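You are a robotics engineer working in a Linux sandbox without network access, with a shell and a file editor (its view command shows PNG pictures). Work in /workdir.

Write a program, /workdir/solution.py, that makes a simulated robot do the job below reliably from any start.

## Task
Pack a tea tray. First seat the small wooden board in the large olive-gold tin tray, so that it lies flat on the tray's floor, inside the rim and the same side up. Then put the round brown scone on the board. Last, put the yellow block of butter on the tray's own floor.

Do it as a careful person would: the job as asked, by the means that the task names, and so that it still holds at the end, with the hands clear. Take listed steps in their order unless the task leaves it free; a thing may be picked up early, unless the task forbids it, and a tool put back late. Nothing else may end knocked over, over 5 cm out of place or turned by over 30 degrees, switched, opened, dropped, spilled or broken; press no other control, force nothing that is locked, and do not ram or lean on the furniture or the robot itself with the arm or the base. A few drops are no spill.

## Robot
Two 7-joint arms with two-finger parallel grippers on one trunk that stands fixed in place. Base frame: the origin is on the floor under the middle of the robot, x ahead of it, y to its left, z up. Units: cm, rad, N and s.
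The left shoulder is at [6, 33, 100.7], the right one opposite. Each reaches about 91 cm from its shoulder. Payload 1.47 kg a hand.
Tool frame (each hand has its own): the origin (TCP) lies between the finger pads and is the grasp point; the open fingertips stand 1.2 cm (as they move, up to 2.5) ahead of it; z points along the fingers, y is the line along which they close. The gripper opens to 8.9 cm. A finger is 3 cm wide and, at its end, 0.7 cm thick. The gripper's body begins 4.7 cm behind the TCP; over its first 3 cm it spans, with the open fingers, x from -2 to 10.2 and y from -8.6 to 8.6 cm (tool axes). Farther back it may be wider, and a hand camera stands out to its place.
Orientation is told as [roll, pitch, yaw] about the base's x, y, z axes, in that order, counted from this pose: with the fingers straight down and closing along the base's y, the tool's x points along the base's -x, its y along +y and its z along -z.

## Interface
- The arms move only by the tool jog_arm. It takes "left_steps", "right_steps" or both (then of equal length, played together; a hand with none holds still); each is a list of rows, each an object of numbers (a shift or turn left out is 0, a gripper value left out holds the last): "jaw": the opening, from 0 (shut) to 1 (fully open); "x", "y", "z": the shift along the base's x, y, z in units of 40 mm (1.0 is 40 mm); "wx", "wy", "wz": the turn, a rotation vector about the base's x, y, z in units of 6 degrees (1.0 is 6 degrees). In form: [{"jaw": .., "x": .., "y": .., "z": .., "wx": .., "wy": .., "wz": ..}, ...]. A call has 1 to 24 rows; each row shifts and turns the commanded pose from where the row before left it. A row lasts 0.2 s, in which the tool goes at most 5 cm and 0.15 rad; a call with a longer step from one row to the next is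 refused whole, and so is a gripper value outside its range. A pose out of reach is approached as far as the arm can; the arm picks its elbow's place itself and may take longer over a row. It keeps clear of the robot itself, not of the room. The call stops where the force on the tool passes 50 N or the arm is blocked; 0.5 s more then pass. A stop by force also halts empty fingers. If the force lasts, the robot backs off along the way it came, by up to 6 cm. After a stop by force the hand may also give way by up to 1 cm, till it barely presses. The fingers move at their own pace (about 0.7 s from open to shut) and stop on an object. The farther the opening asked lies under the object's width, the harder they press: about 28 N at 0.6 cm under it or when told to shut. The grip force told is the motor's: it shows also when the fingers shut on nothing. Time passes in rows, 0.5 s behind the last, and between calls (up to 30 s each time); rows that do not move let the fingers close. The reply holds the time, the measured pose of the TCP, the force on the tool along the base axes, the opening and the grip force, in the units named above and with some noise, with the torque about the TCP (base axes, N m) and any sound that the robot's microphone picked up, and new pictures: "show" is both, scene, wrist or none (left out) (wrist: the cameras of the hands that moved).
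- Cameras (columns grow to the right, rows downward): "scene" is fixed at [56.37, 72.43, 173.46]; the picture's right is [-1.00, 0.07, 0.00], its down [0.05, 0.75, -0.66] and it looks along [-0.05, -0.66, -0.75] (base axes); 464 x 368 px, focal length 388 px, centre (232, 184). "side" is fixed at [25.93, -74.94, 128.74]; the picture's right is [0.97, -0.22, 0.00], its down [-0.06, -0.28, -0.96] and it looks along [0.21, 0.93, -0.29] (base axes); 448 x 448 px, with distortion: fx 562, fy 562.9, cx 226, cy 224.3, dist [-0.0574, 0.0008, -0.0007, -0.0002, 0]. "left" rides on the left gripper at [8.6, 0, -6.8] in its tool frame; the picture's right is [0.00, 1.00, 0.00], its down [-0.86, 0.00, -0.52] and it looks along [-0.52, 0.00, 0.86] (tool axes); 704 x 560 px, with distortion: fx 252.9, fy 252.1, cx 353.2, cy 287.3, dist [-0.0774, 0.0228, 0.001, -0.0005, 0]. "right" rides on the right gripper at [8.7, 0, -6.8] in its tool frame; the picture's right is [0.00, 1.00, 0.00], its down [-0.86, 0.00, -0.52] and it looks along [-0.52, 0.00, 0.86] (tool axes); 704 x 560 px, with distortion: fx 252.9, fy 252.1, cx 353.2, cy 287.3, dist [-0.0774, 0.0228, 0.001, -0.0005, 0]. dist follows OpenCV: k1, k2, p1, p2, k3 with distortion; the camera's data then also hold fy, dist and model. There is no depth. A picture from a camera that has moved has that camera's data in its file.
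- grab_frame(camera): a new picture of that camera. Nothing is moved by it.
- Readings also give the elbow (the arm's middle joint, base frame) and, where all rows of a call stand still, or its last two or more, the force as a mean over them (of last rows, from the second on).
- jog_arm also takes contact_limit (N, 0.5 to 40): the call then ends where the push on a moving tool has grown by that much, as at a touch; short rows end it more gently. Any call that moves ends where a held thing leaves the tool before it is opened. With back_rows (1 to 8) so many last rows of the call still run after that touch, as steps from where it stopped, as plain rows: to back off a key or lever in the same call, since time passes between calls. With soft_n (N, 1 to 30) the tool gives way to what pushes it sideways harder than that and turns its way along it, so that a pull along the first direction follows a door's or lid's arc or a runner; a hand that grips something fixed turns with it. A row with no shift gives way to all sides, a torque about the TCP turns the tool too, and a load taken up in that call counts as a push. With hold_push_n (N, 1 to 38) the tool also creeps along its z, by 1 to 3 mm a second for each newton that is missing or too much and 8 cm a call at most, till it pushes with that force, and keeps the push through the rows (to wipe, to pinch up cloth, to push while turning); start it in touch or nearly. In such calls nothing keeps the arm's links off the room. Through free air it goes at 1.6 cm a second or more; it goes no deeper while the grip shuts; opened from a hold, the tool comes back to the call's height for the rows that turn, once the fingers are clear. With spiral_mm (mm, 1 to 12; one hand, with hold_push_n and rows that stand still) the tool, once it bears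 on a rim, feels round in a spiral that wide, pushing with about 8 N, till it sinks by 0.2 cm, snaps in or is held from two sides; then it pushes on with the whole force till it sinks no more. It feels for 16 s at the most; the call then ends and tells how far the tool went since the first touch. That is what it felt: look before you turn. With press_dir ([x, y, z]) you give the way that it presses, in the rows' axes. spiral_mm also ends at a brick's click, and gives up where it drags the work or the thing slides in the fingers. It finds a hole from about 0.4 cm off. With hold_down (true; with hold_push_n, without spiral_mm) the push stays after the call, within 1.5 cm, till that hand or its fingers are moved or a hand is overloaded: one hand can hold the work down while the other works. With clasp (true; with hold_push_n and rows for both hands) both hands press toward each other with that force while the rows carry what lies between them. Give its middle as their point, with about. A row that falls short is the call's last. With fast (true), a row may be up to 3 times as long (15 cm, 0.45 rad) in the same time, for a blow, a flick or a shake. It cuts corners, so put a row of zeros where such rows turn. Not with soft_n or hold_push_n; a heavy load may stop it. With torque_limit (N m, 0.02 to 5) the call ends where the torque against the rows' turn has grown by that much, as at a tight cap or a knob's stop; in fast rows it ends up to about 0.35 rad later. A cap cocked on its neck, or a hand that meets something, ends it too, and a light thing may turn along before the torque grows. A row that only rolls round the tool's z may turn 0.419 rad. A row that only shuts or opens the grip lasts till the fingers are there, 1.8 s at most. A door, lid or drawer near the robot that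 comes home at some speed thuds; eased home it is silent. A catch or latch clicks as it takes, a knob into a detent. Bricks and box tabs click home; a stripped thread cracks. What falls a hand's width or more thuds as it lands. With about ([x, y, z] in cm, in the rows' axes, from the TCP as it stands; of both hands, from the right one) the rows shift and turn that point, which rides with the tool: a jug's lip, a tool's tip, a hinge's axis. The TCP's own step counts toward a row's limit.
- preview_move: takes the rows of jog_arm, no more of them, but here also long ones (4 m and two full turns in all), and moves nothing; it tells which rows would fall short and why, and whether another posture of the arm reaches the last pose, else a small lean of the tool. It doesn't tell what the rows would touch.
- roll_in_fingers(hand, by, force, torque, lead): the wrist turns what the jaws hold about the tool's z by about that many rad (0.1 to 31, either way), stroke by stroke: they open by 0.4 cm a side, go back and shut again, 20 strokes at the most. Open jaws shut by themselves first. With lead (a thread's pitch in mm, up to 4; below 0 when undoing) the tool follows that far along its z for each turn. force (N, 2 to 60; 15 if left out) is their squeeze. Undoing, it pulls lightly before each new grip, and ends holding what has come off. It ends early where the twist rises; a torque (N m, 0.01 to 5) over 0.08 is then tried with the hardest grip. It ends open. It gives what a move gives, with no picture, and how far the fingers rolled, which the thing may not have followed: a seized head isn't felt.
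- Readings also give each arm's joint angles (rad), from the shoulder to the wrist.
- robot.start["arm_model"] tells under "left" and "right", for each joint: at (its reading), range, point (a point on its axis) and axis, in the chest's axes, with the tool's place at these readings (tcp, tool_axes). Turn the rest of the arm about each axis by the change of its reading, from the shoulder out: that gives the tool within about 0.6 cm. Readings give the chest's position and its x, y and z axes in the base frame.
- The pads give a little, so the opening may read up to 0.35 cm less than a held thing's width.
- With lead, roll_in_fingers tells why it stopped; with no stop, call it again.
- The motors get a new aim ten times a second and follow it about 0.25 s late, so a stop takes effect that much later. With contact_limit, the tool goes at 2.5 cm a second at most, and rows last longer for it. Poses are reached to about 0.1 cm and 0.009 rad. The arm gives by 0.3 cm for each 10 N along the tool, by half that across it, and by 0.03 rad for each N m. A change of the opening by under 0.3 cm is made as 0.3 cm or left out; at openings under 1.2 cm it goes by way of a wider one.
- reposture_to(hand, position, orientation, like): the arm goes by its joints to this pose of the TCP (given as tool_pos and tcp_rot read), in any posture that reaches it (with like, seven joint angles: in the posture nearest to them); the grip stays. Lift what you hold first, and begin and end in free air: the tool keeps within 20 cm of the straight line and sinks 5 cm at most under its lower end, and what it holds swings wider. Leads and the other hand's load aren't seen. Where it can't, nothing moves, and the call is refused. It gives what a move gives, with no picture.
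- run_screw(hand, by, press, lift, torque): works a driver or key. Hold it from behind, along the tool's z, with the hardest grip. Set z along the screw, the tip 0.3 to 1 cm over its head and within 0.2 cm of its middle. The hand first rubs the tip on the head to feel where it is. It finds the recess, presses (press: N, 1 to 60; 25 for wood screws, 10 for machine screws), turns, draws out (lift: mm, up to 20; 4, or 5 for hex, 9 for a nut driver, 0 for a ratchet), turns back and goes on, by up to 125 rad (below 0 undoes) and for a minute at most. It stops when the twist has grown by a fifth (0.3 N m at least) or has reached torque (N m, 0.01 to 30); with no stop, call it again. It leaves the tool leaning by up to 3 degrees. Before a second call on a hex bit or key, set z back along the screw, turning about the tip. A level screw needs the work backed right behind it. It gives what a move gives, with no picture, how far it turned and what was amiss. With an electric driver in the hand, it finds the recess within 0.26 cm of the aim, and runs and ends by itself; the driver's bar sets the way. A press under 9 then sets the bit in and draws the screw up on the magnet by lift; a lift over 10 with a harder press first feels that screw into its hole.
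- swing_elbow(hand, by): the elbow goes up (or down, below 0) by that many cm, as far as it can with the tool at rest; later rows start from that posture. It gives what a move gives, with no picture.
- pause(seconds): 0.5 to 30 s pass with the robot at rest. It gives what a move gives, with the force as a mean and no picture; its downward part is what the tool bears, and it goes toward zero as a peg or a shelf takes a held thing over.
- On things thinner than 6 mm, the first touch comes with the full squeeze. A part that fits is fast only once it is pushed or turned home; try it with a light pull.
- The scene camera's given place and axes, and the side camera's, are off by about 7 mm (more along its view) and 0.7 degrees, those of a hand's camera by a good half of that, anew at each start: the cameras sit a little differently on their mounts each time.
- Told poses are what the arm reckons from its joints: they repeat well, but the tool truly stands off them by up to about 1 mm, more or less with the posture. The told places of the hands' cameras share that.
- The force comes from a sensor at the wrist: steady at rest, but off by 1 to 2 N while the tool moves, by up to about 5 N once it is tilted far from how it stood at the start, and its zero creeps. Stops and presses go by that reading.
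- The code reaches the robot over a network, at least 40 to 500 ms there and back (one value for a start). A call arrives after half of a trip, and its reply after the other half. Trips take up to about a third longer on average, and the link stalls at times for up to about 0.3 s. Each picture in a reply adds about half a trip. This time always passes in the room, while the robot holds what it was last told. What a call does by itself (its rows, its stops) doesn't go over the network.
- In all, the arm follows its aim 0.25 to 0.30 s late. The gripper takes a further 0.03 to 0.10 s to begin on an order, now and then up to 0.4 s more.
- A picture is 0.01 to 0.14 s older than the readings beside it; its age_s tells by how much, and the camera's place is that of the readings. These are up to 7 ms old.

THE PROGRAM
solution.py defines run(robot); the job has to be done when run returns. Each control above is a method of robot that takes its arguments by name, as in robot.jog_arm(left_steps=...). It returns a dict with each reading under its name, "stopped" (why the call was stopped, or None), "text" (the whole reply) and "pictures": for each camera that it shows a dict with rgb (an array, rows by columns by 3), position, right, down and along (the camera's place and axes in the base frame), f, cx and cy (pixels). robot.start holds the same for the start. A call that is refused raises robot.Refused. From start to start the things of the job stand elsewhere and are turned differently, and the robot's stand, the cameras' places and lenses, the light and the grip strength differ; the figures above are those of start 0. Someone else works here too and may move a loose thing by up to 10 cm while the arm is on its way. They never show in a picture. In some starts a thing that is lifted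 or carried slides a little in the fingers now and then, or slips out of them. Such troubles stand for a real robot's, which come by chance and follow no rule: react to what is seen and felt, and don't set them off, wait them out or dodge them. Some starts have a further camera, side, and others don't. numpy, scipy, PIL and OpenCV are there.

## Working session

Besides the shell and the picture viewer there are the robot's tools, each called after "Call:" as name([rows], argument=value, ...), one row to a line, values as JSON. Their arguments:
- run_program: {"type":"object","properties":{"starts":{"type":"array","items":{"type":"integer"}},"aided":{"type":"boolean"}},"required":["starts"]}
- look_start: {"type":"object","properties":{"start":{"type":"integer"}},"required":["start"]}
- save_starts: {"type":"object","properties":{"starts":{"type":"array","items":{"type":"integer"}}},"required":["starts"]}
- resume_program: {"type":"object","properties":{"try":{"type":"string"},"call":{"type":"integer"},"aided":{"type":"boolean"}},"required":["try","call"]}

Start 0 reads:
time: 0.0
left_tool_pos: [32.75, 32.76, 118.64]
left_tcp_rot: [-0.002, 0.0, 0.0]
left_wrist_force: [0.0, 0.0, 0.0]
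left_torque: [0.0, 0.0, 0.0]
left_width: 8.88
left_finger_force: 0.1
left_joint angles: [1.562, -1.031, -0.579, 1.868, -0.588, 2.135, -2.246]
left_elbow: [8.7, 55.91, 119.51]
right_tool_pos: [32.02, -1.45, 119.57]
right_tcp_rot: [0.0, 0.0, 0.0]
right_wrist_force: [0.0, 0.0, 0.0]
right_torque: [0.0, 0.0, 0.0]
right_width: 8.88
right_finger_force: 0.0
right_joint angles: [0.796, -0.145, 0.075, 1.532, 0.01, 1.752, -2.269]
right_elbow: [6.41, -32.0, 130.4]
chest position: [0.01, -0.01, 100.7]
chest axes: [[1.0, -0.0002, 0.0], [0.0002, 1.0, 0.0], [0.0, 0.0, 1.0]]
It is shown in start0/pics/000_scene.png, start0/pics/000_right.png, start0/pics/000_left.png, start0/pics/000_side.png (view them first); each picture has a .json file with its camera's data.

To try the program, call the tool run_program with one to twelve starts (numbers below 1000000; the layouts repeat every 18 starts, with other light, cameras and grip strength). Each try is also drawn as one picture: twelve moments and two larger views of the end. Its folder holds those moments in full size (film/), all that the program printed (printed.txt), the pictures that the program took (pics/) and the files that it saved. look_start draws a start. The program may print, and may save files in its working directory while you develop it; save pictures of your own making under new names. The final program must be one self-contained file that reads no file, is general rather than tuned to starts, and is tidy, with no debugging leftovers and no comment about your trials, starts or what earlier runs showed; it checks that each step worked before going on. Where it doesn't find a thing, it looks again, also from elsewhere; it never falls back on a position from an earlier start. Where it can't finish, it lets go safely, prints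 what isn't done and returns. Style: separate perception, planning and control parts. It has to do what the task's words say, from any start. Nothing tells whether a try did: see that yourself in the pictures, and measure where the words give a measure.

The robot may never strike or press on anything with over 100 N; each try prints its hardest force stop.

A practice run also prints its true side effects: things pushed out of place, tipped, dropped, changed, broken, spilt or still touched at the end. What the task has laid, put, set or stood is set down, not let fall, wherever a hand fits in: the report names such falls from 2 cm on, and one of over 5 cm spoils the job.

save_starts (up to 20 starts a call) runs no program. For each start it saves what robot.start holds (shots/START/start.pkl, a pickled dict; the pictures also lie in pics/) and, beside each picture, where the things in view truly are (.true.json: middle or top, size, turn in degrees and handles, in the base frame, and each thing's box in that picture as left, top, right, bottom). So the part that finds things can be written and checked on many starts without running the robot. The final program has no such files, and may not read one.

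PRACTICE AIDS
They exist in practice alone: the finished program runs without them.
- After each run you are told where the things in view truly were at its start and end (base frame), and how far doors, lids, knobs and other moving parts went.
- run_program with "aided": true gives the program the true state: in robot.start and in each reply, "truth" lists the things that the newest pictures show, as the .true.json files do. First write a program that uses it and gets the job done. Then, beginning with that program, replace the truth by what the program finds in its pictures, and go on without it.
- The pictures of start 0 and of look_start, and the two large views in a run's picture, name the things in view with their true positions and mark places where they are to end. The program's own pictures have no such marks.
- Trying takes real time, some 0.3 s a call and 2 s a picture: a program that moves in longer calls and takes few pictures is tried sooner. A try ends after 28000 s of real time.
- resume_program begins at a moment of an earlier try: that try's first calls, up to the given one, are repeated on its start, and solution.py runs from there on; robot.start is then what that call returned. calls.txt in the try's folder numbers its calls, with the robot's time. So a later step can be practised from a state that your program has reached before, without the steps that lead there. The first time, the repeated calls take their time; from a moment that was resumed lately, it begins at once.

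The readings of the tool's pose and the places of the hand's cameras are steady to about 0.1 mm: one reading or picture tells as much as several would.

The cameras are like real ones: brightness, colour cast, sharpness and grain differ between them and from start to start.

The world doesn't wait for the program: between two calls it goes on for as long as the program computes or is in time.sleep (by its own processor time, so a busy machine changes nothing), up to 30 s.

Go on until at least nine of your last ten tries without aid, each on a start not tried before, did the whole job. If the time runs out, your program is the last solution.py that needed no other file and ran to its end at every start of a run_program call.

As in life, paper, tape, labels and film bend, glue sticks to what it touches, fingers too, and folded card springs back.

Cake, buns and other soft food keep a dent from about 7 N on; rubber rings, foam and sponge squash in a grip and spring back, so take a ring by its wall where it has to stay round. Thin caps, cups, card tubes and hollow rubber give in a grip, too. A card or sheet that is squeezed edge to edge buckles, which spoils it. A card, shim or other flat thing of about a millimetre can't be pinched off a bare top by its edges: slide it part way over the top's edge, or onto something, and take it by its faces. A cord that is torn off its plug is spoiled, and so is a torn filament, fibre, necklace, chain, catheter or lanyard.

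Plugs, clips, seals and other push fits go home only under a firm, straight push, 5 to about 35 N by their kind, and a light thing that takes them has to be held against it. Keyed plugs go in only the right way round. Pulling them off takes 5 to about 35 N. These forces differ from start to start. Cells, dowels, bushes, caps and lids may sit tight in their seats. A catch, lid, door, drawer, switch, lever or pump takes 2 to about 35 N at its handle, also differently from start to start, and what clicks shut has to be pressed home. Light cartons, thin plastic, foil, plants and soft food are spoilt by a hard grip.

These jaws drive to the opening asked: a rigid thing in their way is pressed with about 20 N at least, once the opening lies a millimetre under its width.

```bash
cd /workdir; ls -laR . | head -60; cat start0/pics/*.json; python3 -c "import cv2, scipy, numpy, sys; print(cv2.__version__, scipy.__version__, numpy.__version__, sys.version)"; nproc; free -g
```

```text
.:
total 16
drwxr-xr-x  4 agent agent 4096 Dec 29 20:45 .
drwxr-xr-x 22 root  root  4096 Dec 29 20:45 ..
drwxr-xr-x  2 agent agent 4096 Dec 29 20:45 pics
drwxr-xr-x  3 agent agent 4096 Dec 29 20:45 start0

./pics:
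total 8
drwxr-xr-x 2 agent agent 4096 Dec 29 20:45 .
drwxr-xr-x 4 agent agent 4096 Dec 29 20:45 ..

./start0:
total 12
drwxr-xr-x 3 agent agent 4096 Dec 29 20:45 .
drwxr-xr-x 4 agent agent 4096 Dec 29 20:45 ..
drwxr-xr-x 2 agent agent 4096 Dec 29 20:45 pics

./start0/pics:
total 1688
drwxr-xr-x 2 agent agent   4096 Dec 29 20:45 .
drwxr-xr-x 3 agent agent   4096 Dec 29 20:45 ..
-rw-r--r-- 1 agent agent    273 Jan  1  1970 000_left.json
-rw-r--r-- 1 agent agent 612644 Jan  1  1970 000_left.png
-rw-r--r-- 1 agent agent    271 Jan  1  1970 000_right.json
-rw-r--r-- 1 agent agent 518884 Jan  1  1970 000_right.png
-rw-r--r-- 1 agent agent    195 Jan  1  1970 000_scene.json
-rw-r--r-- 1 agent agent 266920 Jan  1  1970 000_scene.png
-rw-r--r-- 1 agent agent    276 Jan  1  1970 000_side.json
-rw-r--r-- 1 agent agent 295669 Jan  1  1970 000_side.png
{"position": [24.23, 32.79, 125.36], "right": [-0.0011, 1.0, -0.0017], "down": [0.8558, 0.0018, 0.5173], "along": [0.5173, -0.0009, -0.8558], "f": 252.9, "cx": 353.2, "cy": 287.3, "fy": 252.1, "dist": [-0.0774, 0.0228, 0.001, -0.0005, 0], "model": "radial", "age_s": 0.028}{"position": [23.27, -1.53, 126.38], "right": [0.0001, 1.0, 0.0006], "down": [0.8555, -0.0004, 0.5178], "along": [0.5178, 0.0004, -0.8555], "f": 252.9, "cx": 353.2, "cy": 287.3, "fy": 252.1, "dist": [-0.0774, 0.0228, 0.001, -0.0005, 0], "model": "radial", "age_s": 0.017}{"position": [56.37, 72.43, 173.46], "right": [-0.9974, 0.0726, 0.0], "down": [0.0544, 0.7475, -0.662], "along": [-0.0481, -0.6603, -0.7495], "f": 388.3, "cx": 232.0, "cy": 184.0, "age_s": 0.071}{"position": [25.93, -74.94, 128.74], "right": [0.9748, -0.2231, 0.0], "down": [-0.0638, -0.2789, -0.9582], "along": [0.2138, 0.934, -0.2861], "f": 562.0, "cx": 226.0, "cy": 224.3, "fy": 562.9, "dist": [-0.0574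, 0.0008, -0.0007, -0.0002, 0], "model": "radial", "age_s": 0.092}4.12.0 1.16.1 2.3.5 3.13.15 (main, Aug  5 2026, 12:25:43) [GCC 15.3.0]
2
               total        used        free      shared  buff/cache   available
Mem:               3           0           3           0           0           3
Swap:              0           0           0
```

View /workdir/start0/pics/000_scene.png

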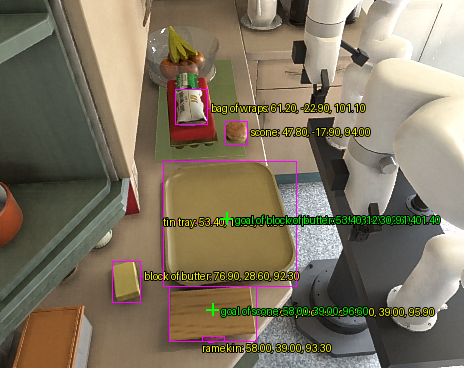

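View /workdir/start0/pics/000_right.png

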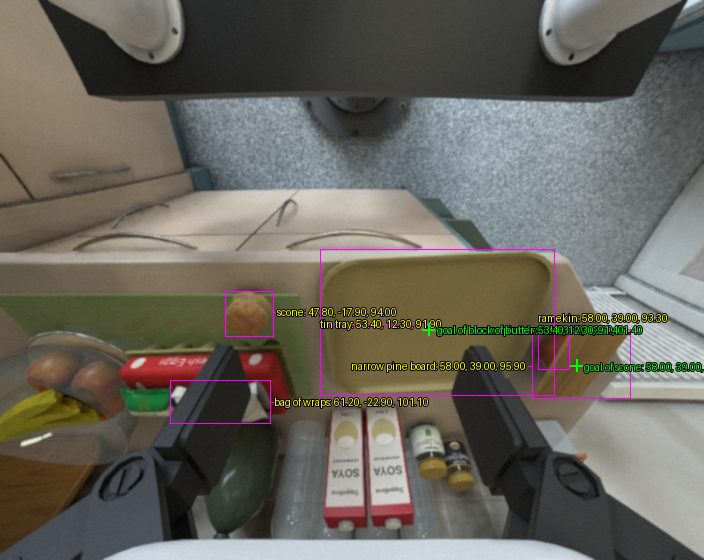

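View /workdir/start0/pics/000_left.png

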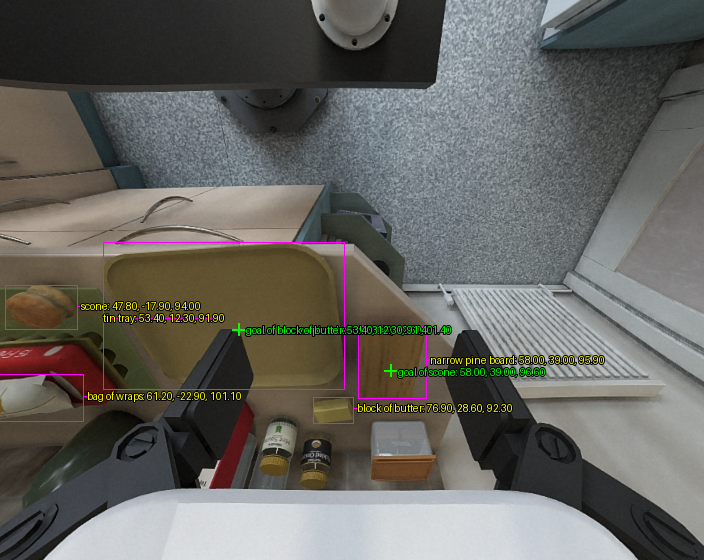

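View /workdir/start0/pics/000_side.png

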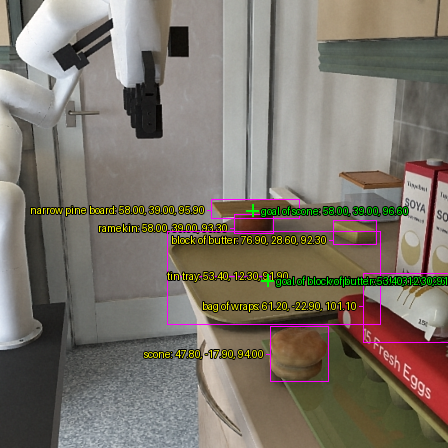

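Call:
save_starts(starts=[0,1,2,3,4,5,6,7,8,9,10,11,12,13,14,15,16,17])

```text
shots/0: start.pkl, pics/000_scene.true.json, pics/000_right.true.json, pics/000_left.true.json, pics/000_side.true.json
shots/1: start.pkl, pics/000_scene.true.json, pics/000_right.true.json, pics/000_left.true.json, pics/000_side.true.json
shots/2: start.pkl, pics/000_scene.true.json, pics/000_right.true.json, pics/000_left.true.json, pics/000_side.true.json
shots/3: start.pkl, pics/000_scene.true.json, pics/000_right.true.json, pics/000_left.true.json, pics/000_side.true.json
shots/4: start.pkl, pics/000_scene.true.json, pics/000_right.true.json, pics/000_left.true.json, pics/000_side.true.json
shots/5: start.pkl, pics/000_scene.true.json, pics/000_right.true.json, pics/000_left.true.json, pics/000_side.true.json
shots/6: start.pkl, pics/000_scene.true.json, pics/000_right.true.json, pics/000_left.true.json, pics/000_side.true.json
shots/7: start.pkl, pics/000_scene.true.json, pics/000_right.true.json, pics/000_left.true.json, pics/000_side.true.json
shots/8: start.pkl, pics/000_scene.true.json, pics/000_right.true.json, pics/000_left.true.json, pics/000_side.true.json
shots/9: start.pkl, pics/000_scene.true.json, pics/000_right.true.json, pics/000_left.true.json, pics/000_side.true.json
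shots/10: start.pkl, pics/000_scene.true.json, pics/000_right.true.json, pics/000_left.true.json, pics/000_side.true.json
shots/11: start.pkl, pics/000_scene.true.json, pics/000_right.true.json, pics/000_left.true.json, pics/000_side.true.json
shots/12: start.pkl, pics/000_scene.true.json, pics/000_right.true.json, pics/000_left.true.json, pics/000_side.true.json
shots/13: start.pkl, pics/000_scene.true.json, pics/000_right.true.json, pics/000_left.true.json, pics/000_side.true.json
shots/14: start.pkl, pics/000_scene.true.json, pics/000_right.true.json, pics/000_left.true.json, pics/000_side.true.json
shots/15: start.pkl, pics/000_scene.true.json, pics/000_right.true.json, pics/000_left.true.json, pics/000_side.true.json
shots/16: start.pkl, pics/000_scene.true.json, pics/000_right.true.json, pics/000_left.true.json, pics/000_side.true.json
shots/17: start.pkl, pics/000_scene.true.json, pics/000_right.true.json, pics/000_left.true.json, pics/000_side.true.json
```

```bash
cd /workdir; ls -R shots/0; for c in scene left right side; do echo $c; cat shots/0/pics/000_$c.true.json; echo; done; python3 -c "
import pickle
s=pickle.load(open('shots/0/start.pkl','rb'))
for k,v in s.items():
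    if k=='pictures':
        for c,p in v.items(): print(c,{a:(b if a!='rgb' else b.shape) for a,b in p.items()})
    else: print(k,repr(v))
"
```

```text
shots/0:
pics
start.pkl

shots/0/pics:
000_left.json
000_left.png
000_left.true.json
000_right.json
000_right.png
000_right.true.json
000_scene.json
000_scene.png
000_scene.true.json
000_side.json
000_side.png
000_side.true.json
scene
{"time_s": 0.0, "things": [{"name": "narrow pine board", "centre": [58.0, 39.0, 95.9], "size": [10.0, 17.0, 0.8], "yaw": -90.0, "tilt": 0, "foot_top_z": [95.5, 96.3], "box": [169, 286, 256, 341]}, {"name": "tin tray", "top": [53.4, 12.3, 91.4], "size": [27.0, 33.0], "yaw": -177.0}, {"name": "scone", "centre": [47.8, -17.9, 94.0], "size": [6.9, 6.8, 4.8], "yaw": 96.0, "tilt": 0, "foot_top_z": [91.6, 96.4], "box": [225, 121, 247, 144]}, {"name": "block of butter", "centre": [76.9, 28.6, 92.3], "size": [8.0, 5.0, 2.7], "yaw": 103.0, "tilt": 0, "foot_top_z": [91.0, 93.7], "box": [112, 261, 140, 302]}, {"name": "ramekin", "centre": [58.0, 39.0, 93.3], "size": [8.6, 8.4, 4.5], "yaw": -90.0, "tilt": 0, "foot_top_z": [91.0, 95.5], "box": [202, 336, 224, 341]}, {"name": "tin tray", "centre": [53.4, 12.3, 91.9], "size": [30.0, 36.0, 1.8], "yaw": -177.0, "tilt": 0, "foot_top_z": [91.0, 92.8], "box": [163, 161, 296, 286]}, {"name": "bag of wraps", "centre": [61.2, -22.9, 101.1], "corners": [[65.8, -29.4, 99.9], [65.2, -16.0, 99.5], [56.5, -16.5, 100.0], [57.5, -29.6, 100.4]], "top_z": 103.8, "box": [175, 89, 207, 124]}]}
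left
{"time_s": 0.0, "things": [{"name": "narrow pine board", "centre": [58.0, 39.0, 95.9], "size": [10.0, 17.0, 0.8], "yaw": -90.0, "tilt": 0, "foot_top_z": [95.5, 96.3], "box": [358, 326, 426, 398]}, {"name": "tin tray", "top": [53.4, 12.3, 91.4], "size": [27.0, 33.0], "yaw": -177.0}, {"name": "scone", "centre": [47.8, -17.9, 94.0], "size": [6.9, 6.8, 4.8], "yaw": 96.0, "tilt": 0, "foot_top_z": [91.6, 96.4], "box": [5, 285, 77, 329]}, {"name": "block of butter", "centre": [76.9, 28.6, 92.3], "size": [8.0, 5.0, 2.7], "yaw": 103.0, "tilt": 0, "foot_top_z": [91.0, 93.7], "box": [313, 397, 353, 423]}, {"name": "ramekin", "centre": [58.0, 39.0, 93.3], "size": [8.6, 8.4, 4.5], "yaw": -90.0, "tilt": 0, "foot_top_z": [91.0, 95.5]}, {"name": "tin tray", "centre": [53.4, 12.3, 91.9], "size": [30.0, 36.0, 1.8], "yaw": -177.0, "tilt": 0, "foot_top_z": [91.0, 92.8], "box": [103, 242, 344, 389]}, {"name": "bag of wraps", "centre": [61.2, -22.9, 101.1], "corners": [[65.8, -29.4, 99.9], [65.2, -16.0, 99.5], [56.5, -16.5, 100.0], [57.5, -29.6, 100.4]], "top_z": 103.8, "box": [-21, 374, 83, 421]}]}
right
{"time_s": 0.0, "things": [{"name": "narrow pine board", "centre": [58.0, 39.0, 95.9], "size": [10.0, 17.0, 0.8], "yaw": -90.0, "tilt": 0, "foot_top_z": [95.5, 96.3], "box": [532, 329, 630, 398]}, {"name": "tin tray", "top": [53.4, 12.3, 91.4], "size": [27.0, 33.0], "yaw": -177.0}, {"name": "scone", "centre": [47.8, -17.9, 94.0], "size": [6.9, 6.8, 4.8], "yaw": 96.0, "tilt": 0, "foot_top_z": [91.6, 96.4], "box": [225, 291, 273, 336]}, {"name": "block of butter", "centre": [76.9, 28.6, 92.3], "size": [8.0, 5.0, 2.7], "yaw": 103.0, "tilt": 0, "foot_top_z": [91.0, 93.7]}, {"name": "ramekin", "centre": [58.0, 39.0, 93.3], "size": [8.6, 8.4, 4.5], "yaw": -90.0, "tilt": 0, "foot_top_z": [91.0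, 95.5], "box": [538, 332, 569, 369]}, {"name": "tin tray", "centre": [53.4, 12.3, 91.9], "size": [30.0, 36.0, 1.8], "yaw": -177.0, "tilt": 0, "foot_top_z": [91.0, 92.8], "box": [320, 249, 554, 395]}, {"name": "bag of wraps", "centre": [61.2, -22.9, 101.1], "corners": [[65.8, -29.4, 99.9], [65.2, -16.0, 99.5], [56.5, -16.5, 100.0], [57.5, -29.6, 100.4]], "top_z": 103.8, "box": [170, 380, 270, 423]}]}
side
{"time_s": 0.0, "things": [{"name": "narrow pine board", "centre": [58.0, 39.0, 95.9], "size": [10.0, 17.0, 0.8], "yaw": -90.0, "tilt": 0, "foot_top_z": [95.5, 96.3], "box": [211, 199, 299, 218]}, {"name": "tin tray", "top": [53.4, 12.3, 91.4], "size": [27.0, 33.0], "yaw": -177.0}, {"name": "scone", "centre": [47.8, -17.9, 94.0], "size": [6.9, 6.8, 4.8], "yaw": 96.0, "tilt": 0, "foot_top_z": [91.6, 96.4], "box": [270, 326, 328, 381]}, {"name": "block of butter", "centre": [76.9, 28.6, 92.3], "size": [8.0, 5.0, 2.7], "yaw": 103.0, "tilt": 0, "foot_top_z": [91.0, 93.7], "box": [333, 220, 376, 244]}, {"name": "ramekin", "centre": [58.0, 39.0, 93.3], "size": [8.6, 8.4, 4.5], "yaw": -90.0, "tilt": 0, "foot_top_z": [91.0, 95.5], "box": [234, 214, 273, 233]}, {"name": "tin tray", "centre": [53.4, 12.3, 91.9], "size": [30.0, 36.0, 1.8], "yaw": -177.0, "tilt": 0, "foot_top_z": [91.0, 92.8], "box": [167, 231, 380, 324]}, {"name": "bag of wraps", "centre": [61.2, -22.9, 101.1], "corners": [[65.8, -29.4, 99.9], [65.2, -16.0, 99.5], [56.5, -16.5, 100.0], [57.5, -29.6, 100.4]], "top_z": 103.8, "box": [363, 273, 455, 342]}]}
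stopped None
text 'time: 0.0\nleft_tool_pos: [32.75, 32.76, 118.64]\nleft_tcp_rot: [-0.002, 0.0, 0.0]\nleft_wrist_force: [0.0, 0.0, 0.0]\nleft_torque: [0.0, 0.0, 0.0]\nleft_width: 8.88\nleft_finger_force: 0.1\nleft_joint angles: [1.562, -1.031, -0.579, 1.868, -0.588, 2.135, -2.246]\nleft_elbow: [8.7, 55.91, 119.51]\nright_tool_pos: [32.02, -1.45, 119.57]\nright_tcp_rot: [0.0, 0.0, 0.0]\nright_wrist_force: [0.0, 0.0, 0.0]\nright_torque: [0.0, 0.0, 0.0]\nright_width: 8.88\nright_finger_force: 0.0\nright_joint angles: [0.796, -0.145, 0.075, 1.532, 0.01, 1.752, -2.269]\nright_elbow: [6.41, -32.0, 130.4]\nchest position: [0.01, -0.01, 100.7]\nchest axes: [[1.0, -0.0002, 0.0], [0.0002, 1.0, 0.0], [0.0, 0.0, 1.0]]'
time 0.0
left_tool_pos [32.75, 32.76, 118.64]
left_tcp_rot [-0.002, 0.0, 0.0]
left_wrist_force [0.0, 0.0, 0.0]
left_torque [0.0, 0.0, 0.0]
left_width 8.88
left_finger_force 0.1
left_joint angles [1.562, -1.031, -0.579, 1.868, -0.588, 2.135, -2.246]
left_elbow [8.7, 55.91, 119.51]
right_tool_pos [32.02, -1.45, 119.57]
right_tcp_rot [0.0, 0.0, 0.0]
right_wrist_force [0.0, 0.0, 0.0]
right_torque [0.0, 0.0, 0.0]
right_width 8.88
right_finger_force 0.0
right_joint angles [0.796, -0.145, 0.075, 1.532, 0.01, 1.752, -2.269]
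right_elbow [6.41, -32.0, 130.4]
chest position [0.01, -0.01, 100.7]
chest axes [[1.0, -0.0002, 0.0], [0.0002, 1.0, 0.0], [0.0, 0.0, 1.0]]
scene {'position': array([ 56.37,  72.43, 173.46]), 'right': array([-0.9974,  0.0726,  0.    ]), 'down': array([ 0.0544,  0.7475, -0.662 ]), 'along': array([-0.0481, -0.6603, -0.7495]), 'f': 388.3, 'cx': 232.0, 'cy': 184.0, 'age_s': 0.071, 'rgb': (368, 464, 3)}
right {'position': array([ 23.27,  -1.53, 126.38]), 'right': array([1.e-04, 1.e+00, 6.e-04]), 'down': array([ 8.555e-01, -4.000e-04,  5.178e-01]), 'along': array([ 5.178e-01,  4.000e-04, -8.555e-01]), 'f': 252.9, 'cx': 353.2, 'cy': 287.3, 'fy': 252.1, 'dist': array([-0.0774,  0.0228,  0.001 , -0.0005,  0.    ]), 'model': 'radial', 'age_s': 0.017, 'rgb': (560, 704, 3)}
left {'position': array([ 24.23,  32.79, 125.36]), 'right': array([-0.0011,  1.    , -0.0017]), 'down': array([0.8558, 0.0018, 0.5173]), 'along': array([ 0.5173, -0.0009, -0.8558]), 'f': 252.9, 'cx': 353.2, 'cy': 287.3, 'fy': 252.1, 'dist': array([-0.0774,  0.0228,  0.001 , -0.0005,  0.    ]), 'model': 'radial', 'age_s': 0.028, 'rgb': (560, 704, 3)}
side {'position': array([ 25.93, -74.94, 128.74]), 'right': array([ 0.9748, -0.2231,  0.    ]), 'down': array([-0.0638, -0.2789, -0.9582]), 'along': array([ 0.2138,  0.934 , -0.2861]), 'f': 562.0, 'cx': 226.0, 'cy': 224.3, 'fy': 562.9, 'dist': array([-0.0574,  0.0008, -0.0007, -0.0002,  0.    ]), 'model': 'radial', 'age_s': 0.092, 'rgb': (448, 448, 3)}
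arm_model {'left': {'at': [1.56172, -1.03097, -0.5791, 1.86803, -0.58818, 2.13471, -2.24659], 'range': [[-3.05433, 3.05433], [-2.02458, 2.05949], [-3.05433, 3.05433], [-0.05236, 3.15905], [-3.05433, 3.05433], [-1.65806, 3.10669], [-3.05433, 3.05433]], 'point': [[6.0, 33.0, 0.0], [6.0, 33.0, 0.0], [5.77, 58.13, 15.06], [8.67, 55.9, 18.83], [27.99, 38.76, 42.62], [27.99, 38.76, 42.62], [32.75, 32.82, 32.93]], 'axis': [[0.0, 0.0, -1.0], [1.0, 0.0091, 0.0], [0.0078, -0.8577, -0.514], [0.8344, 0.2889, -0.4695], [-0.5293, 0.6578, -0.5359], [0.7796, 0.6263, -0.0013], [0.0, 0.002, 1.0]], 'slides': [False, False, False, False, False, False, False], 'tcp': [32.75, 32.79, 17.95], 'tool_axes': [[-1.0, -0.0009, 0.0], [-0.0009, 1.0, -0.002], [0.0, -0.002, -1.0]]}, 'right': {'at': [0.79657, -0.14416, 0.07453, 1.5331, 0.01065, 1.75179, -2.2691], 'range': [[-3.05433, 3.05433], [-2.02458, 2.05949], [-3.05433, 3.05433], [-0.05236, 3.15905], [-3.05433, 3.05433], [-1.65806, 3.10669], [-3.05433, 3.05433]], 'point': [[6.0, -33.0, 0.0], [6.0, -33.0, 0.0], [3.06, -36.01, 29.0], [6.4, -32.03, 29.75], [27.1, -7.25, 43.55], [27.1, -7.25, 43.55], [31.99, -1.43, 33.85]], 'axis': [[0.0, 0.0, 1.0], [-0.7149, 0.6992, 0.0], [-0.1004, -0.1027, 0.9896], [-0.7645, 0.6446, -0.0107], [0.6326, 0.7532, 0.1804], [-0.7657, 0.6432, -0.0002], [0.0004, 0.0002, -1.0]], 'slides': [False, False, False, False, False, False, False], 'tcp': [32.0, -1.43, 18.87], 'tool_axes': [[-1.0, 0.0002, -0.0004], [0.0002, 1.0, 0.0002], [0.0004, 0.0002, -1.0]]}}
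```

```bash
cd /workdir; mkdir -p dev; cat > dev/summ.py <<'E'
import pickle, json, glob, sys
import numpy as np
def truth(i):
    T={}
    for f in sorted(glob.glob(f'shots/{i}/pics/*.true.json')):
        for t in json.load(open(f))['things']:
            k=t['name']+('_top' if 'top' in t else '')
            T.setdefault(k,t)
    return T
if __name__=='__main__':
  for i in map(int,sys.argv[1:]):
    s=pickle.load(open(f'shots/{i}/start.pkl','rb'))
    print('---',i,list(s['pictures']),s['left_tool_pos'],s['right_tool_pos'],s['left_tcp_rot'],s['right_tcp_rot'],s['chest position'],'scene',s['pictures']['scene']['position'],s['pictures']['scene']['f'], s['pictures']['scene']['rgb'].shape)
    for k,t in truth(i).items():
        print('   ',k,t.get('centre',t.get('top')),t.get('size'),t.get('yaw'),t.get('tilt'),t.get('foot_top_z'))
E
python3 dev/summ.py $(seq 0 17)
python3 -c "
from PIL import Image
for a in range(2):
  W=Image.new('RGB',(464*3,368*3))
  for j in range(9):
    W.paste(Image.open(f'shots/{a*9+j}/pics/000_scene.png').resize((464,368)),(464*(j%3),368*(j//3)))
  W.save(f'dev/scenes{a}.png')
"
```

```text
--- 0 ['scene', 'right', 'left', 'side'] [32.75, 32.76, 118.64] [32.02, -1.45, 119.57] [-0.002, 0.0, 0.0] [0.0, 0.0, 0.0] [0.01, -0.01, 100.7] scene [ 56.37  72.43 173.46] 388.3 (368, 464, 3)
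    narrow pine board [58.0, 39.0, 95.9] [10.0, 17.0, 0.8] -90.0 0 [95.5, 96.3]
    tin tray_top [53.4, 12.3, 91.4] [27.0, 33.0] -177.0 None None
    scone [47.8, -17.9, 94.0] [6.9, 6.8, 4.8] 96.0 0 [91.6, 96.4]
    block of butter [76.9, 28.6, 92.3] [8.0, 5.0, 2.7] 103.0 0 [91.0, 93.7]
    ramekin [58.0, 39.0, 93.3] [8.6, 8.4, 4.5] -90.0 0 [91.0, 95.5]
    tin tray [53.4, 12.3, 91.9] [30.0, 36.0, 1.8] -177.0 0 [91.0, 92.8]
    bag of wraps [61.2, -22.9, 101.1] None None None None
--- 1 ['scene', 'right', 'left', 'side'] [30.46, 24.64, 118.58] [38.11, -9.02, 118.25] [0.0, 0.0, 0.0] [0.0, -0.002, 0.0] [-0.02, -0.02, 100.7] scene [ 72.68  61.55 169.18] 391.1 (368, 464, 3)
    narrow pine board [58.0, 29.0, 95.9] [10.0, 17.0, 0.8] -90.0 0 [95.5, 96.3]
    tin tray_top [56.0, -2.0, 91.4] [27.0, 33.0] 0.0 None None
    scone [48.0, -26.5, 94.0] [6.9, 6.8, 4.8] 170.0 0 [91.6, 96.4]
    block of butter [72.9, 24.8, 92.3] [8.0, 5.0, 2.7] 17.0 0 [91.0, 93.7]
    tin tray [56.0, -2.0, 91.9] [30.0, 36.0, 1.8] 0.0 0 [91.0, 92.8]
    bag of wraps [61.2, -32.9, 101.1] None None None None
    ramekin [58.0, 29.0, 93.3] [8.6, 8.4, 4.5] -90.0 0 [91.0, 95.5]
    red egg box [61.5, -37.0, 95.4] [29.0, 14.0, 7.6] -86.0 0 [91.6, 99.2]
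    soya carton [79.0, -4.5, 101.4] [7.2, 6.2, 20.8] -82.0 0 [91.0, 111.8]
--- 2 ['scene', 'right', 'left', 'side'] [32.78, 62.78, 114.68] [37.31, -11.93, 115.23] [-0.002, -0.003, 0.0] [0.0, 0.0, 0.0] [-0.0, -0.01, 100.71] scene [ 55.27 -49.2  188.29] 402.3 (368, 464, 3)
    narrow pine board [58.0, 24.0, 95.9] [10.0, 17.0, 0.8] -90.0 0 [95.5, 96.3]
    tin tray_top [56.0, -7.0, 91.4] [27.0, 33.0] 0.0 None None
    scone [47.9, -35.5, 94.0] [6.9, 6.8, 4.8] -90.0 0 [91.6, 96.4]
    block of butter [69.3, 20.5, 92.3] [8.0, 5.0, 2.7] -42.0 0 [91.0, 93.7]
    tin tray [56.0, -7.0, 91.9] [30.0, 36.0, 1.8] 0.0 0 [91.0, 92.8]
    bag of wraps [61.3, -37.9, 101.1] None None None None
    red egg box [61.5, -42.0, 95.4] [29.0, 14.0, 7.6] -86.0 0 [91.6, 99.2]
    soya carton [79.0, -9.5, 101.4] [7.2, 6.2, 20.8] -82.0 0 [91.0, 111.8]
    pan unit drawer [59.5, -16.2, 77.2] None None None None
--- 3 ['scene', 'right', 'left', 'side'] [35.62, 16.2, 119.52] [38.14, -8.83, 116.56] [-0.002, 0.0, 0.0] [-0.002, 0.0, 0.0] [0.02, 0.01, 100.7] scene [ 65.03  61.89 164.82] 378.2 (368, 464, 3)
    narrow pine board [58.0, 24.0, 95.9] [10.0, 17.0, 0.8] -90.0 0 [95.5, 96.3]
    tin tray_top [56.0, -4.5, 91.4] [27.0, 33.0] 3.0 None None
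    scone [47.8, -30.1, 94.0] [6.9, 6.8, 4.8] -96.0 0 [91.6, 96.4]
    block of butter [73.0, 23.5, 92.3] [8.0, 5.0, 2.7] -153.0 0 [91.0, 93.7]
    tin tray [56.0, -4.5, 91.9] [30.0, 36.0, 1.8] 3.0 0 [91.0, 92.8]
    ramekin [58.0, 24.0, 93.3] [8.6, 8.4, 4.5] -90.0 0 [91.0, 95.5]
    bag of wraps [61.3, -37.9, 101.1] None None None None
    soya carton [79.0, -9.5, 101.4] [7.2, 6.2, 20.8] -82.0 0 [91.0, 111.8]
--- 4 ['scene', 'right', 'left', 'side'] [37.74, 26.89, 117.22] [38.1, -8.96, 120.85] [0.002, 0.0, 0.0] [0.0, 0.0, 0.0] [-0.01, -0.03, 100.68] scene [ 36.74  74.31 165.33] 404.2 (368, 464, 3)
    narrow pine board [63.0, 34.0, 95.9] [10.0, 17.0, 0.8] -90.0 0 [95.5, 96.3]
    tin tray_top [61.0, 3.0, 91.4] [27.0, 33.0] 0.0 None None
    scone [52.9, -35.1, 94.0] [6.9, 6.8, 4.8] 94.0 0 [91.6, 96.4]
    block of butter [81.7, 36.3, 92.3] [8.0, 5.0, 2.7] 111.0 0 [91.0, 93.7]
    ramekin [63.0, 34.0, 93.3] [8.6, 8.4, 4.5] -90.0 0 [91.0, 95.5]
    bag of wraps [66.2, -27.9, 101.1] None None None None
    tin tray [61.0, 3.0, 91.9] [30.0, 36.0, 1.8] 0.0 0 [91.0, 92.8]
    red egg box [66.5, -32.0, 95.4] [29.0, 14.0, 7.6] -86.0 0 [91.6, 99.2]
--- 5 ['scene', 'right', 'left', 'side'] [40.18, 22.96, 116.56] [37.77, -10.33, 123.92] [0.0, 0.0, -0.002] [0.0, 0.0, 0.0] [0.01, -0.0, 100.72] scene [ 68.78  58.65 172.01] 396.5 (368, 464, 3)
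    narrow pine board [63.0, 24.0, 95.9] [10.0, 17.0, 0.8] -90.0 0 [95.5, 96.3]
    tin tray_top [61.0, -7.0, 91.4] [27.0, 33.0] 0.0 None None
    scone [53.0, -32.9, 94.0] [6.9, 6.8, 4.8] 99.0 0 [91.6, 96.4]
    block of butter [87.2, 15.5, 92.3] [8.0, 5.0, 2.7] 2.0 0 [91.0, 93.7]
    ramekin [63.0, 24.0, 93.3] [8.6, 8.4, 4.5] -90.0 0 [91.0, 95.5]
    tin tray [61.0, -7.0, 91.9] [30.0, 36.0, 1.8] 0.0 0 [91.0, 92.8]
--- 6 ['scene', 'right', 'left', 'side'] [32.49, 21.94, 123.01] [37.9, -9.8, 119.71] [0.0, 0.0, 0.0] [0.0, 0.0, 0.0] [-0.0, -0.01, 100.69] scene [ 54.31  55.99 175.91] 365.3 (368, 464, 3)
    narrow pine board [58.0, 29.0, 95.9] [10.0, 17.0, 0.8] -90.0 0 [95.5, 96.3]
    tin tray_top [54.2, 1.0, 91.4] [27.0, 33.0] 97.0 None None
    scone [48.7, -29.9, 94.0] [6.9, 6.8, 4.8] -19.0 0 [91.6, 96.4]
    block of butter [71.4, 25.1, 92.3] [8.0, 5.0, 2.7] -89.0 0 [91.0, 93.7]
    tin tray [54.2, 1.0, 91.9] [30.0, 36.0, 1.8] 97.0 0 [91.0, 92.8]
    bag of wraps [61.3, -32.9, 101.1] None None None None
    ramekin [58.0, 29.0, 93.3] [8.6, 8.4, 4.5] -90.0 0 [91.0, 95.5]
    red egg box [61.5, -37.0, 95.4] [29.0, 14.0, 7.6] -86.0 0 [91.6, 99.2]
--- 7 ['scene', 'right', 'left', 'side'] [29.01, 65.77, 116.51] [38.58, -6.42, 121.03] [0.0, 0.0, 0.0] [0.0, -0.002, 0.0] [0.0, 0.0, 100.69] scene [ 42.05 102.41 160.93] 476.7 (368, 464, 3)
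    narrow pine board [58.0, 29.0, 95.9] [10.0, 17.0, 0.8] -90.0 0 [95.5, 96.3]
    tin tray_top [54.4, 2.9, 91.4] [27.0, 33.0] -96.0 None None
    scone [48.0, -42.0, 94.0] [6.9, 6.8, 4.8] -3.0 0 [91.6, 96.4]
    block of butter [65.4, 41.3, 92.3] [8.0, 5.0, 2.7] 178.0 0 [91.0, 93.7]
    tin tray [54.4, 2.9, 91.9] [30.0, 36.0, 1.8] -96.0 0 [91.0, 92.8]
    bag of wraps [61.2, -32.9, 101.1] None None None None
--- 8 ['scene', 'right', 'left', 'side'] [36.14, 28.92, 120.11] [32.06, -1.41, 123.35] [0.0, 0.0, 0.0] [0.0, 0.0, -0.001] [0.0, -0.01, 100.71] scene [ 50.79  61.78 179.29] 366.1 (368, 464, 3)
    narrow pine board [63.0, 39.0, 95.9] [10.0, 17.0, 0.8] -90.0 0 [95.5, 96.3]
    tin tray_top [61.0, 8.0, 91.4] [27.0, 33.0] 0.0 None None
    scone [53.1, -19.3, 94.0] [6.9, 6.8, 4.8] -81.0 0 [91.6, 96.4]
    block of butter [72.4, 32.3, 92.3] [8.0, 5.0, 2.7] 66.0 0 [91.0, 93.7]
    ramekin [63.0, 39.0, 93.3] [8.6, 8.4, 4.5] -90.0 0 [91.0, 95.5]
    tin tray [61.0, 8.0, 91.9] [30.0, 36.0, 1.8] 0.0 0 [91.0, 92.8]
--- 9 ['scene', 'right', 'left', 'side'] [31.6, 63.83, 121.25] [36.94, -12.97, 118.01] [0.0, 0.0, 0.0] [0.0, 0.0, -0.002] [0.01, -0.01, 100.71] scene [ 74.6   78.11 187.43] 414.5 (368, 464, 3)
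    narrow pine board [68.0, 29.0, 95.9] [10.0, 17.0, 0.8] -90.0 0 [95.5, 96.3]
    tin tray_top [66.0, -2.0, 91.4] [27.0, 33.0] 0.0 None None
    scone [58.6, -40.4, 94.0] [6.9, 6.8, 4.8] -22.0 0 [91.6, 96.4]
    block of butter [79.5, 28.0, 92.3] [8.0, 5.0, 2.7] 129.0 0 [91.0, 93.7]
    tin tray [66.0, -2.0, 91.9] [30.0, 36.0, 1.8] 0.0 0 [91.0, 92.8]
    bag of wraps [71.2, -32.9, 101.1] None None None None
--- 10 ['scene', 'right', 'left', 'side'] [31.43, 63.95, 114.39] [36.87, -13.14, 116.19] [0.0, 0.0, 0.0] [0.0, 0.0, -0.002] [0.01, -0.0, 100.7] scene [ 45.54 105.94 210.88] 505.5 (368, 464, 3)
    narrow pine board [58.0, 29.0, 95.9] [10.0, 17.0, 0.8] -90.0 0 [95.5, 96.3]
    tin tray_top [56.0, -2.0, 91.4] [27.0, 33.0] 0.0 None None
    scone [48.5, -34.4, 94.0] [6.9, 6.8, 4.8] 64.0 0 [91.6, 96.4]
    block of butter [81.6, 18.6, 92.3] [8.0, 5.0, 2.7] 138.0 0 [91.0, 93.7]
    tin tray [56.0, -2.0, 91.9] [30.0, 36.0, 1.8] 0.0 0 [91.0, 92.8]
    bag of wraps [61.3, -32.9, 101.1] None None None None
    red egg box [61.5, -37.0, 95.4] [29.0, 14.0, 7.6] -86.0 0 [91.6, 99.2]
    bag of herbs [62.0, -45.6, 100.6] None None None None
--- 11 ['scene', 'right', 'left', 'side'] [33.47, 20.26, 123.53] [37.12, -12.45, 121.19] [0.0, -0.002, 0.0] [0.0, 0.0, -0.002] [-0.01, 0.01, 100.69] scene [ 56.77 -63.52 175.48] 362.4 (368, 464, 3)
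    narrow pine board [63.0, 29.0, 95.9] [10.0, 17.0, 0.8] -90.0 0 [95.5, 96.3]
    tin tray_top [59.8, 3.5, 91.4] [27.0, 33.0] -4.0 None None
    scone [52.9, -37.2, 94.0] [6.9, 6.8, 4.8] -6.0 0 [91.6, 96.4]
    block of butter [72.8, 29.3, 92.3] [8.0, 5.0, 2.7] -95.0 0 [91.0, 93.7]
    tin tray [59.8, 3.5, 91.9] [30.0, 36.0, 1.8] -4.0 0 [91.0, 92.8]
    bag of wraps [66.2, -32.9, 101.1] None None None None
    ramekin [63.0, 29.0, 93.3] [8.6, 8.4, 4.5] -90.0 0 [91.0, 95.5]
--- 12 ['scene', 'right', 'left', 'side'] [6.78, 73.04, 122.14] [32.02, 0.77, 117.68] [0.0, 0.0, 0.0] [0.0, 0.0, 0.0] [0.01, 0.0, 100.71] scene [ 81.32 -31.13 205.11] 493.9 (368, 464, 3)
    narrow pine board [16.9, 65.1, 95.9] [10.0, 17.0, 0.8] -45.0 0 [95.5, 96.3]
    tin tray_top [37.5, 41.7, 91.4] [27.0, 33.0] 45.0 None None
    scone [55.1, 12.9, 94.0] [6.9, 6.8, 4.8] 37.0 0 [91.6, 96.4]
    block of butter [20.7, 79.7, 92.3] [8.0, 5.0, 2.7] 25.0 0 [91.0, 93.7]
    ramekin [16.9, 65.1, 93.3] [8.6, 8.4, 4.5] -45.0 0 [91.0, 95.5]
    biscuit tub lid [34.6, 89.8, 99.9] [13.6, 10.6, 0.8] -45.0 0 [99.5, 100.3]
    bag of wraps [63.0, 23.6, 101.1] None None None None
    shortcake biscuit [32.5, 91.9, 94.4] [5.5, 8.0, 1.2] -47.0 0 [93.8, 95.0]
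    biscuit tub [34.6, 89.8, 95.2] [13.0, 10.0, 8.5] -45.0 0 [91.0, 99.5]
--- 13 ['scene', 'right', 'left', 'side'] [29.45, 65.45, 117.17] [37.58, -10.97, 121.91] [0.0, -0.002, -0.002] [-0.002, 0.0, 0.002] [0.01, -0.01, 100.68] scene [ 71.09 123.98 188.64] 505.5 (368, 464, 3)
    narrow pine board [58.0, 29.0, 95.9] [10.0, 17.0, 0.8] -90.0 0 [95.5, 96.3]
    tin tray_top [56.0, -2.0, 91.4] [27.0, 33.0] 0.0 None None
    scone [48.3, -33.2, 94.0] [6.9, 6.8, 4.8] -104.0 0 [91.6, 96.4]
    block of butter [69.8, 34.8, 92.3] [8.0, 5.0, 2.7] -124.0 0 [91.0, 93.7]
    tin tray [56.0, -2.0, 91.9] [30.0, 36.0, 1.8] 0.0 0 [91.0, 92.8]
    bag of wraps [61.3, -32.9, 101.1] None None None None
    red egg box [61.5, -37.0, 95.4] [29.0, 14.0, 7.6] -86.0 0 [91.6, 99.2]
--- 14 ['scene', 'right', 'left', 'side'] [29.03, 65.8, 120.39] [31.7, -4.78, 117.42] [-0.002, -0.002, 0.0] [-0.002, 0.0, -0.002] [0.01, -0.02, 100.7] scene [ 75.97  87.86 182.47] 425.0 (368, 464, 3)
    narrow pine board [63.0, 34.0, 95.9] [10.0, 17.0, 0.8] -90.0 0 [95.5, 96.3]
    tin tray_top [61.0, 3.0, 91.4] [27.0, 33.0] 0.0 None None
    scone [53.4, -29.4, 94.0] [6.9, 6.8, 4.8] 55.0 0 [91.6, 96.4]
    block of butter [87.7, 27.9, 92.3] [8.0, 5.0, 2.7] -175.0 0 [91.0, 93.7]
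    tin tray [61.0, 3.0, 91.9] [30.0, 36.0, 1.8] 0.0 0 [91.0, 92.8]
    bag of wraps [66.2, -27.9, 101.1] None None None None
--- 15 ['scene', 'right', 'left', 'side'] [28.34, 66.22, 121.33] [31.6, -5.25, 122.13] [0.0, 0.0, 0.0] [0.0, 0.0, 0.0] [0.01, 0.01, 100.72] scene [ 66.93  78.58 191.83] 354.7 (368, 464, 3)
    narrow pine board [68.0, 34.0, 95.9] [10.0, 17.0, 0.8] -90.0 0 [95.5, 96.3]
    tin tray_top [66.0, 3.0, 91.4] [27.0, 33.0] 0.0 None None
    scone [57.7, -37.6, 94.0] [6.9, 6.8, 4.8] 92.0 0 [91.6, 96.4]
    block of butter [81.6, 46.1, 92.3] [8.0, 5.0, 2.7] -50.0 0 [91.0, 93.7]
--- 16 ['scene', 'right', 'left', 'side'] [33.85, 19.79, 115.18] [36.56, -14.04, 116.95] [0.0, 0.0, -0.002] [0.0, 0.0, 0.0] [-0.0, 0.0, 100.72] scene [ 35.05  51.41 172.09] 400.6 (368, 464, 3)
    narrow pine board [58.0, 19.0, 95.9] [10.0, 17.0, 0.8] -90.0 0 [95.5, 96.3]
    tin tray_top [56.0, -12.0, 91.4] [27.0, 33.0] 0.0 None None
    scone [48.0, -38.7, 94.0] [6.9, 6.8, 4.8] -175.0 0 [91.6, 96.4]
    block of butter [74.2, 23.3, 92.3] [8.0, 5.0, 2.7] -75.0 0 [91.0, 93.7]
    tin tray [56.0, -12.0, 91.9] [30.0, 36.0, 1.8] 0.0 0 [91.0, 92.8]
    ramekin [58.0, 19.0, 93.3] [8.6, 8.4, 4.5] -90.0 0 [91.0, 95.5]
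    bag of wraps [61.2, -42.9, 101.1] None None None None
--- 17 ['scene', 'right', 'left', 'side'] [39.72, 45.34, 124.74] [39.19, -0.6, 117.51] [0.0, 0.0, 0.0] [-0.003, 0.0, -0.002] [0.01, 0.01, 100.7] scene [ 72.99  64.25 182.29] 324.1 (368, 464, 3)
    narrow pine board [58.0, 39.0, 95.9] [10.0, 17.0, 0.8] -90.0 0 [95.5, 96.3]
    tin tray_top [52.4, 13.3, 91.4] [27.0, 33.0] -3.0 None None
    scone [47.9, -31.0, 94.0] [6.9, 6.8, 4.8] 8.0 0 [91.6, 96.4]
    block of butter [68.8, 46.4, 92.3] [8.0, 5.0, 2.7] 133.0 0 [91.0, 93.7]
    tin tray [52.4, 13.3, 91.9] [30.0, 36.0, 1.8] -3.0 0 [91.0, 92.8]
    bag of wraps [61.2, -22.9, 101.1] None None None None
    ramekin [58.0, 39.0, 93.3] [8.6, 8.4, 4.5] -90.0 0 [91.0, 95.5]
    red egg box [61.5, -27.0, 95.4] [29.0, 14.0, 7.6] -86.0 0 [91.6, 99.2]
    soya carton [79.0, 5.5, 101.4] [7.2, 6.2, 20.8] -82.0 0 [91.0, 111.8]
```

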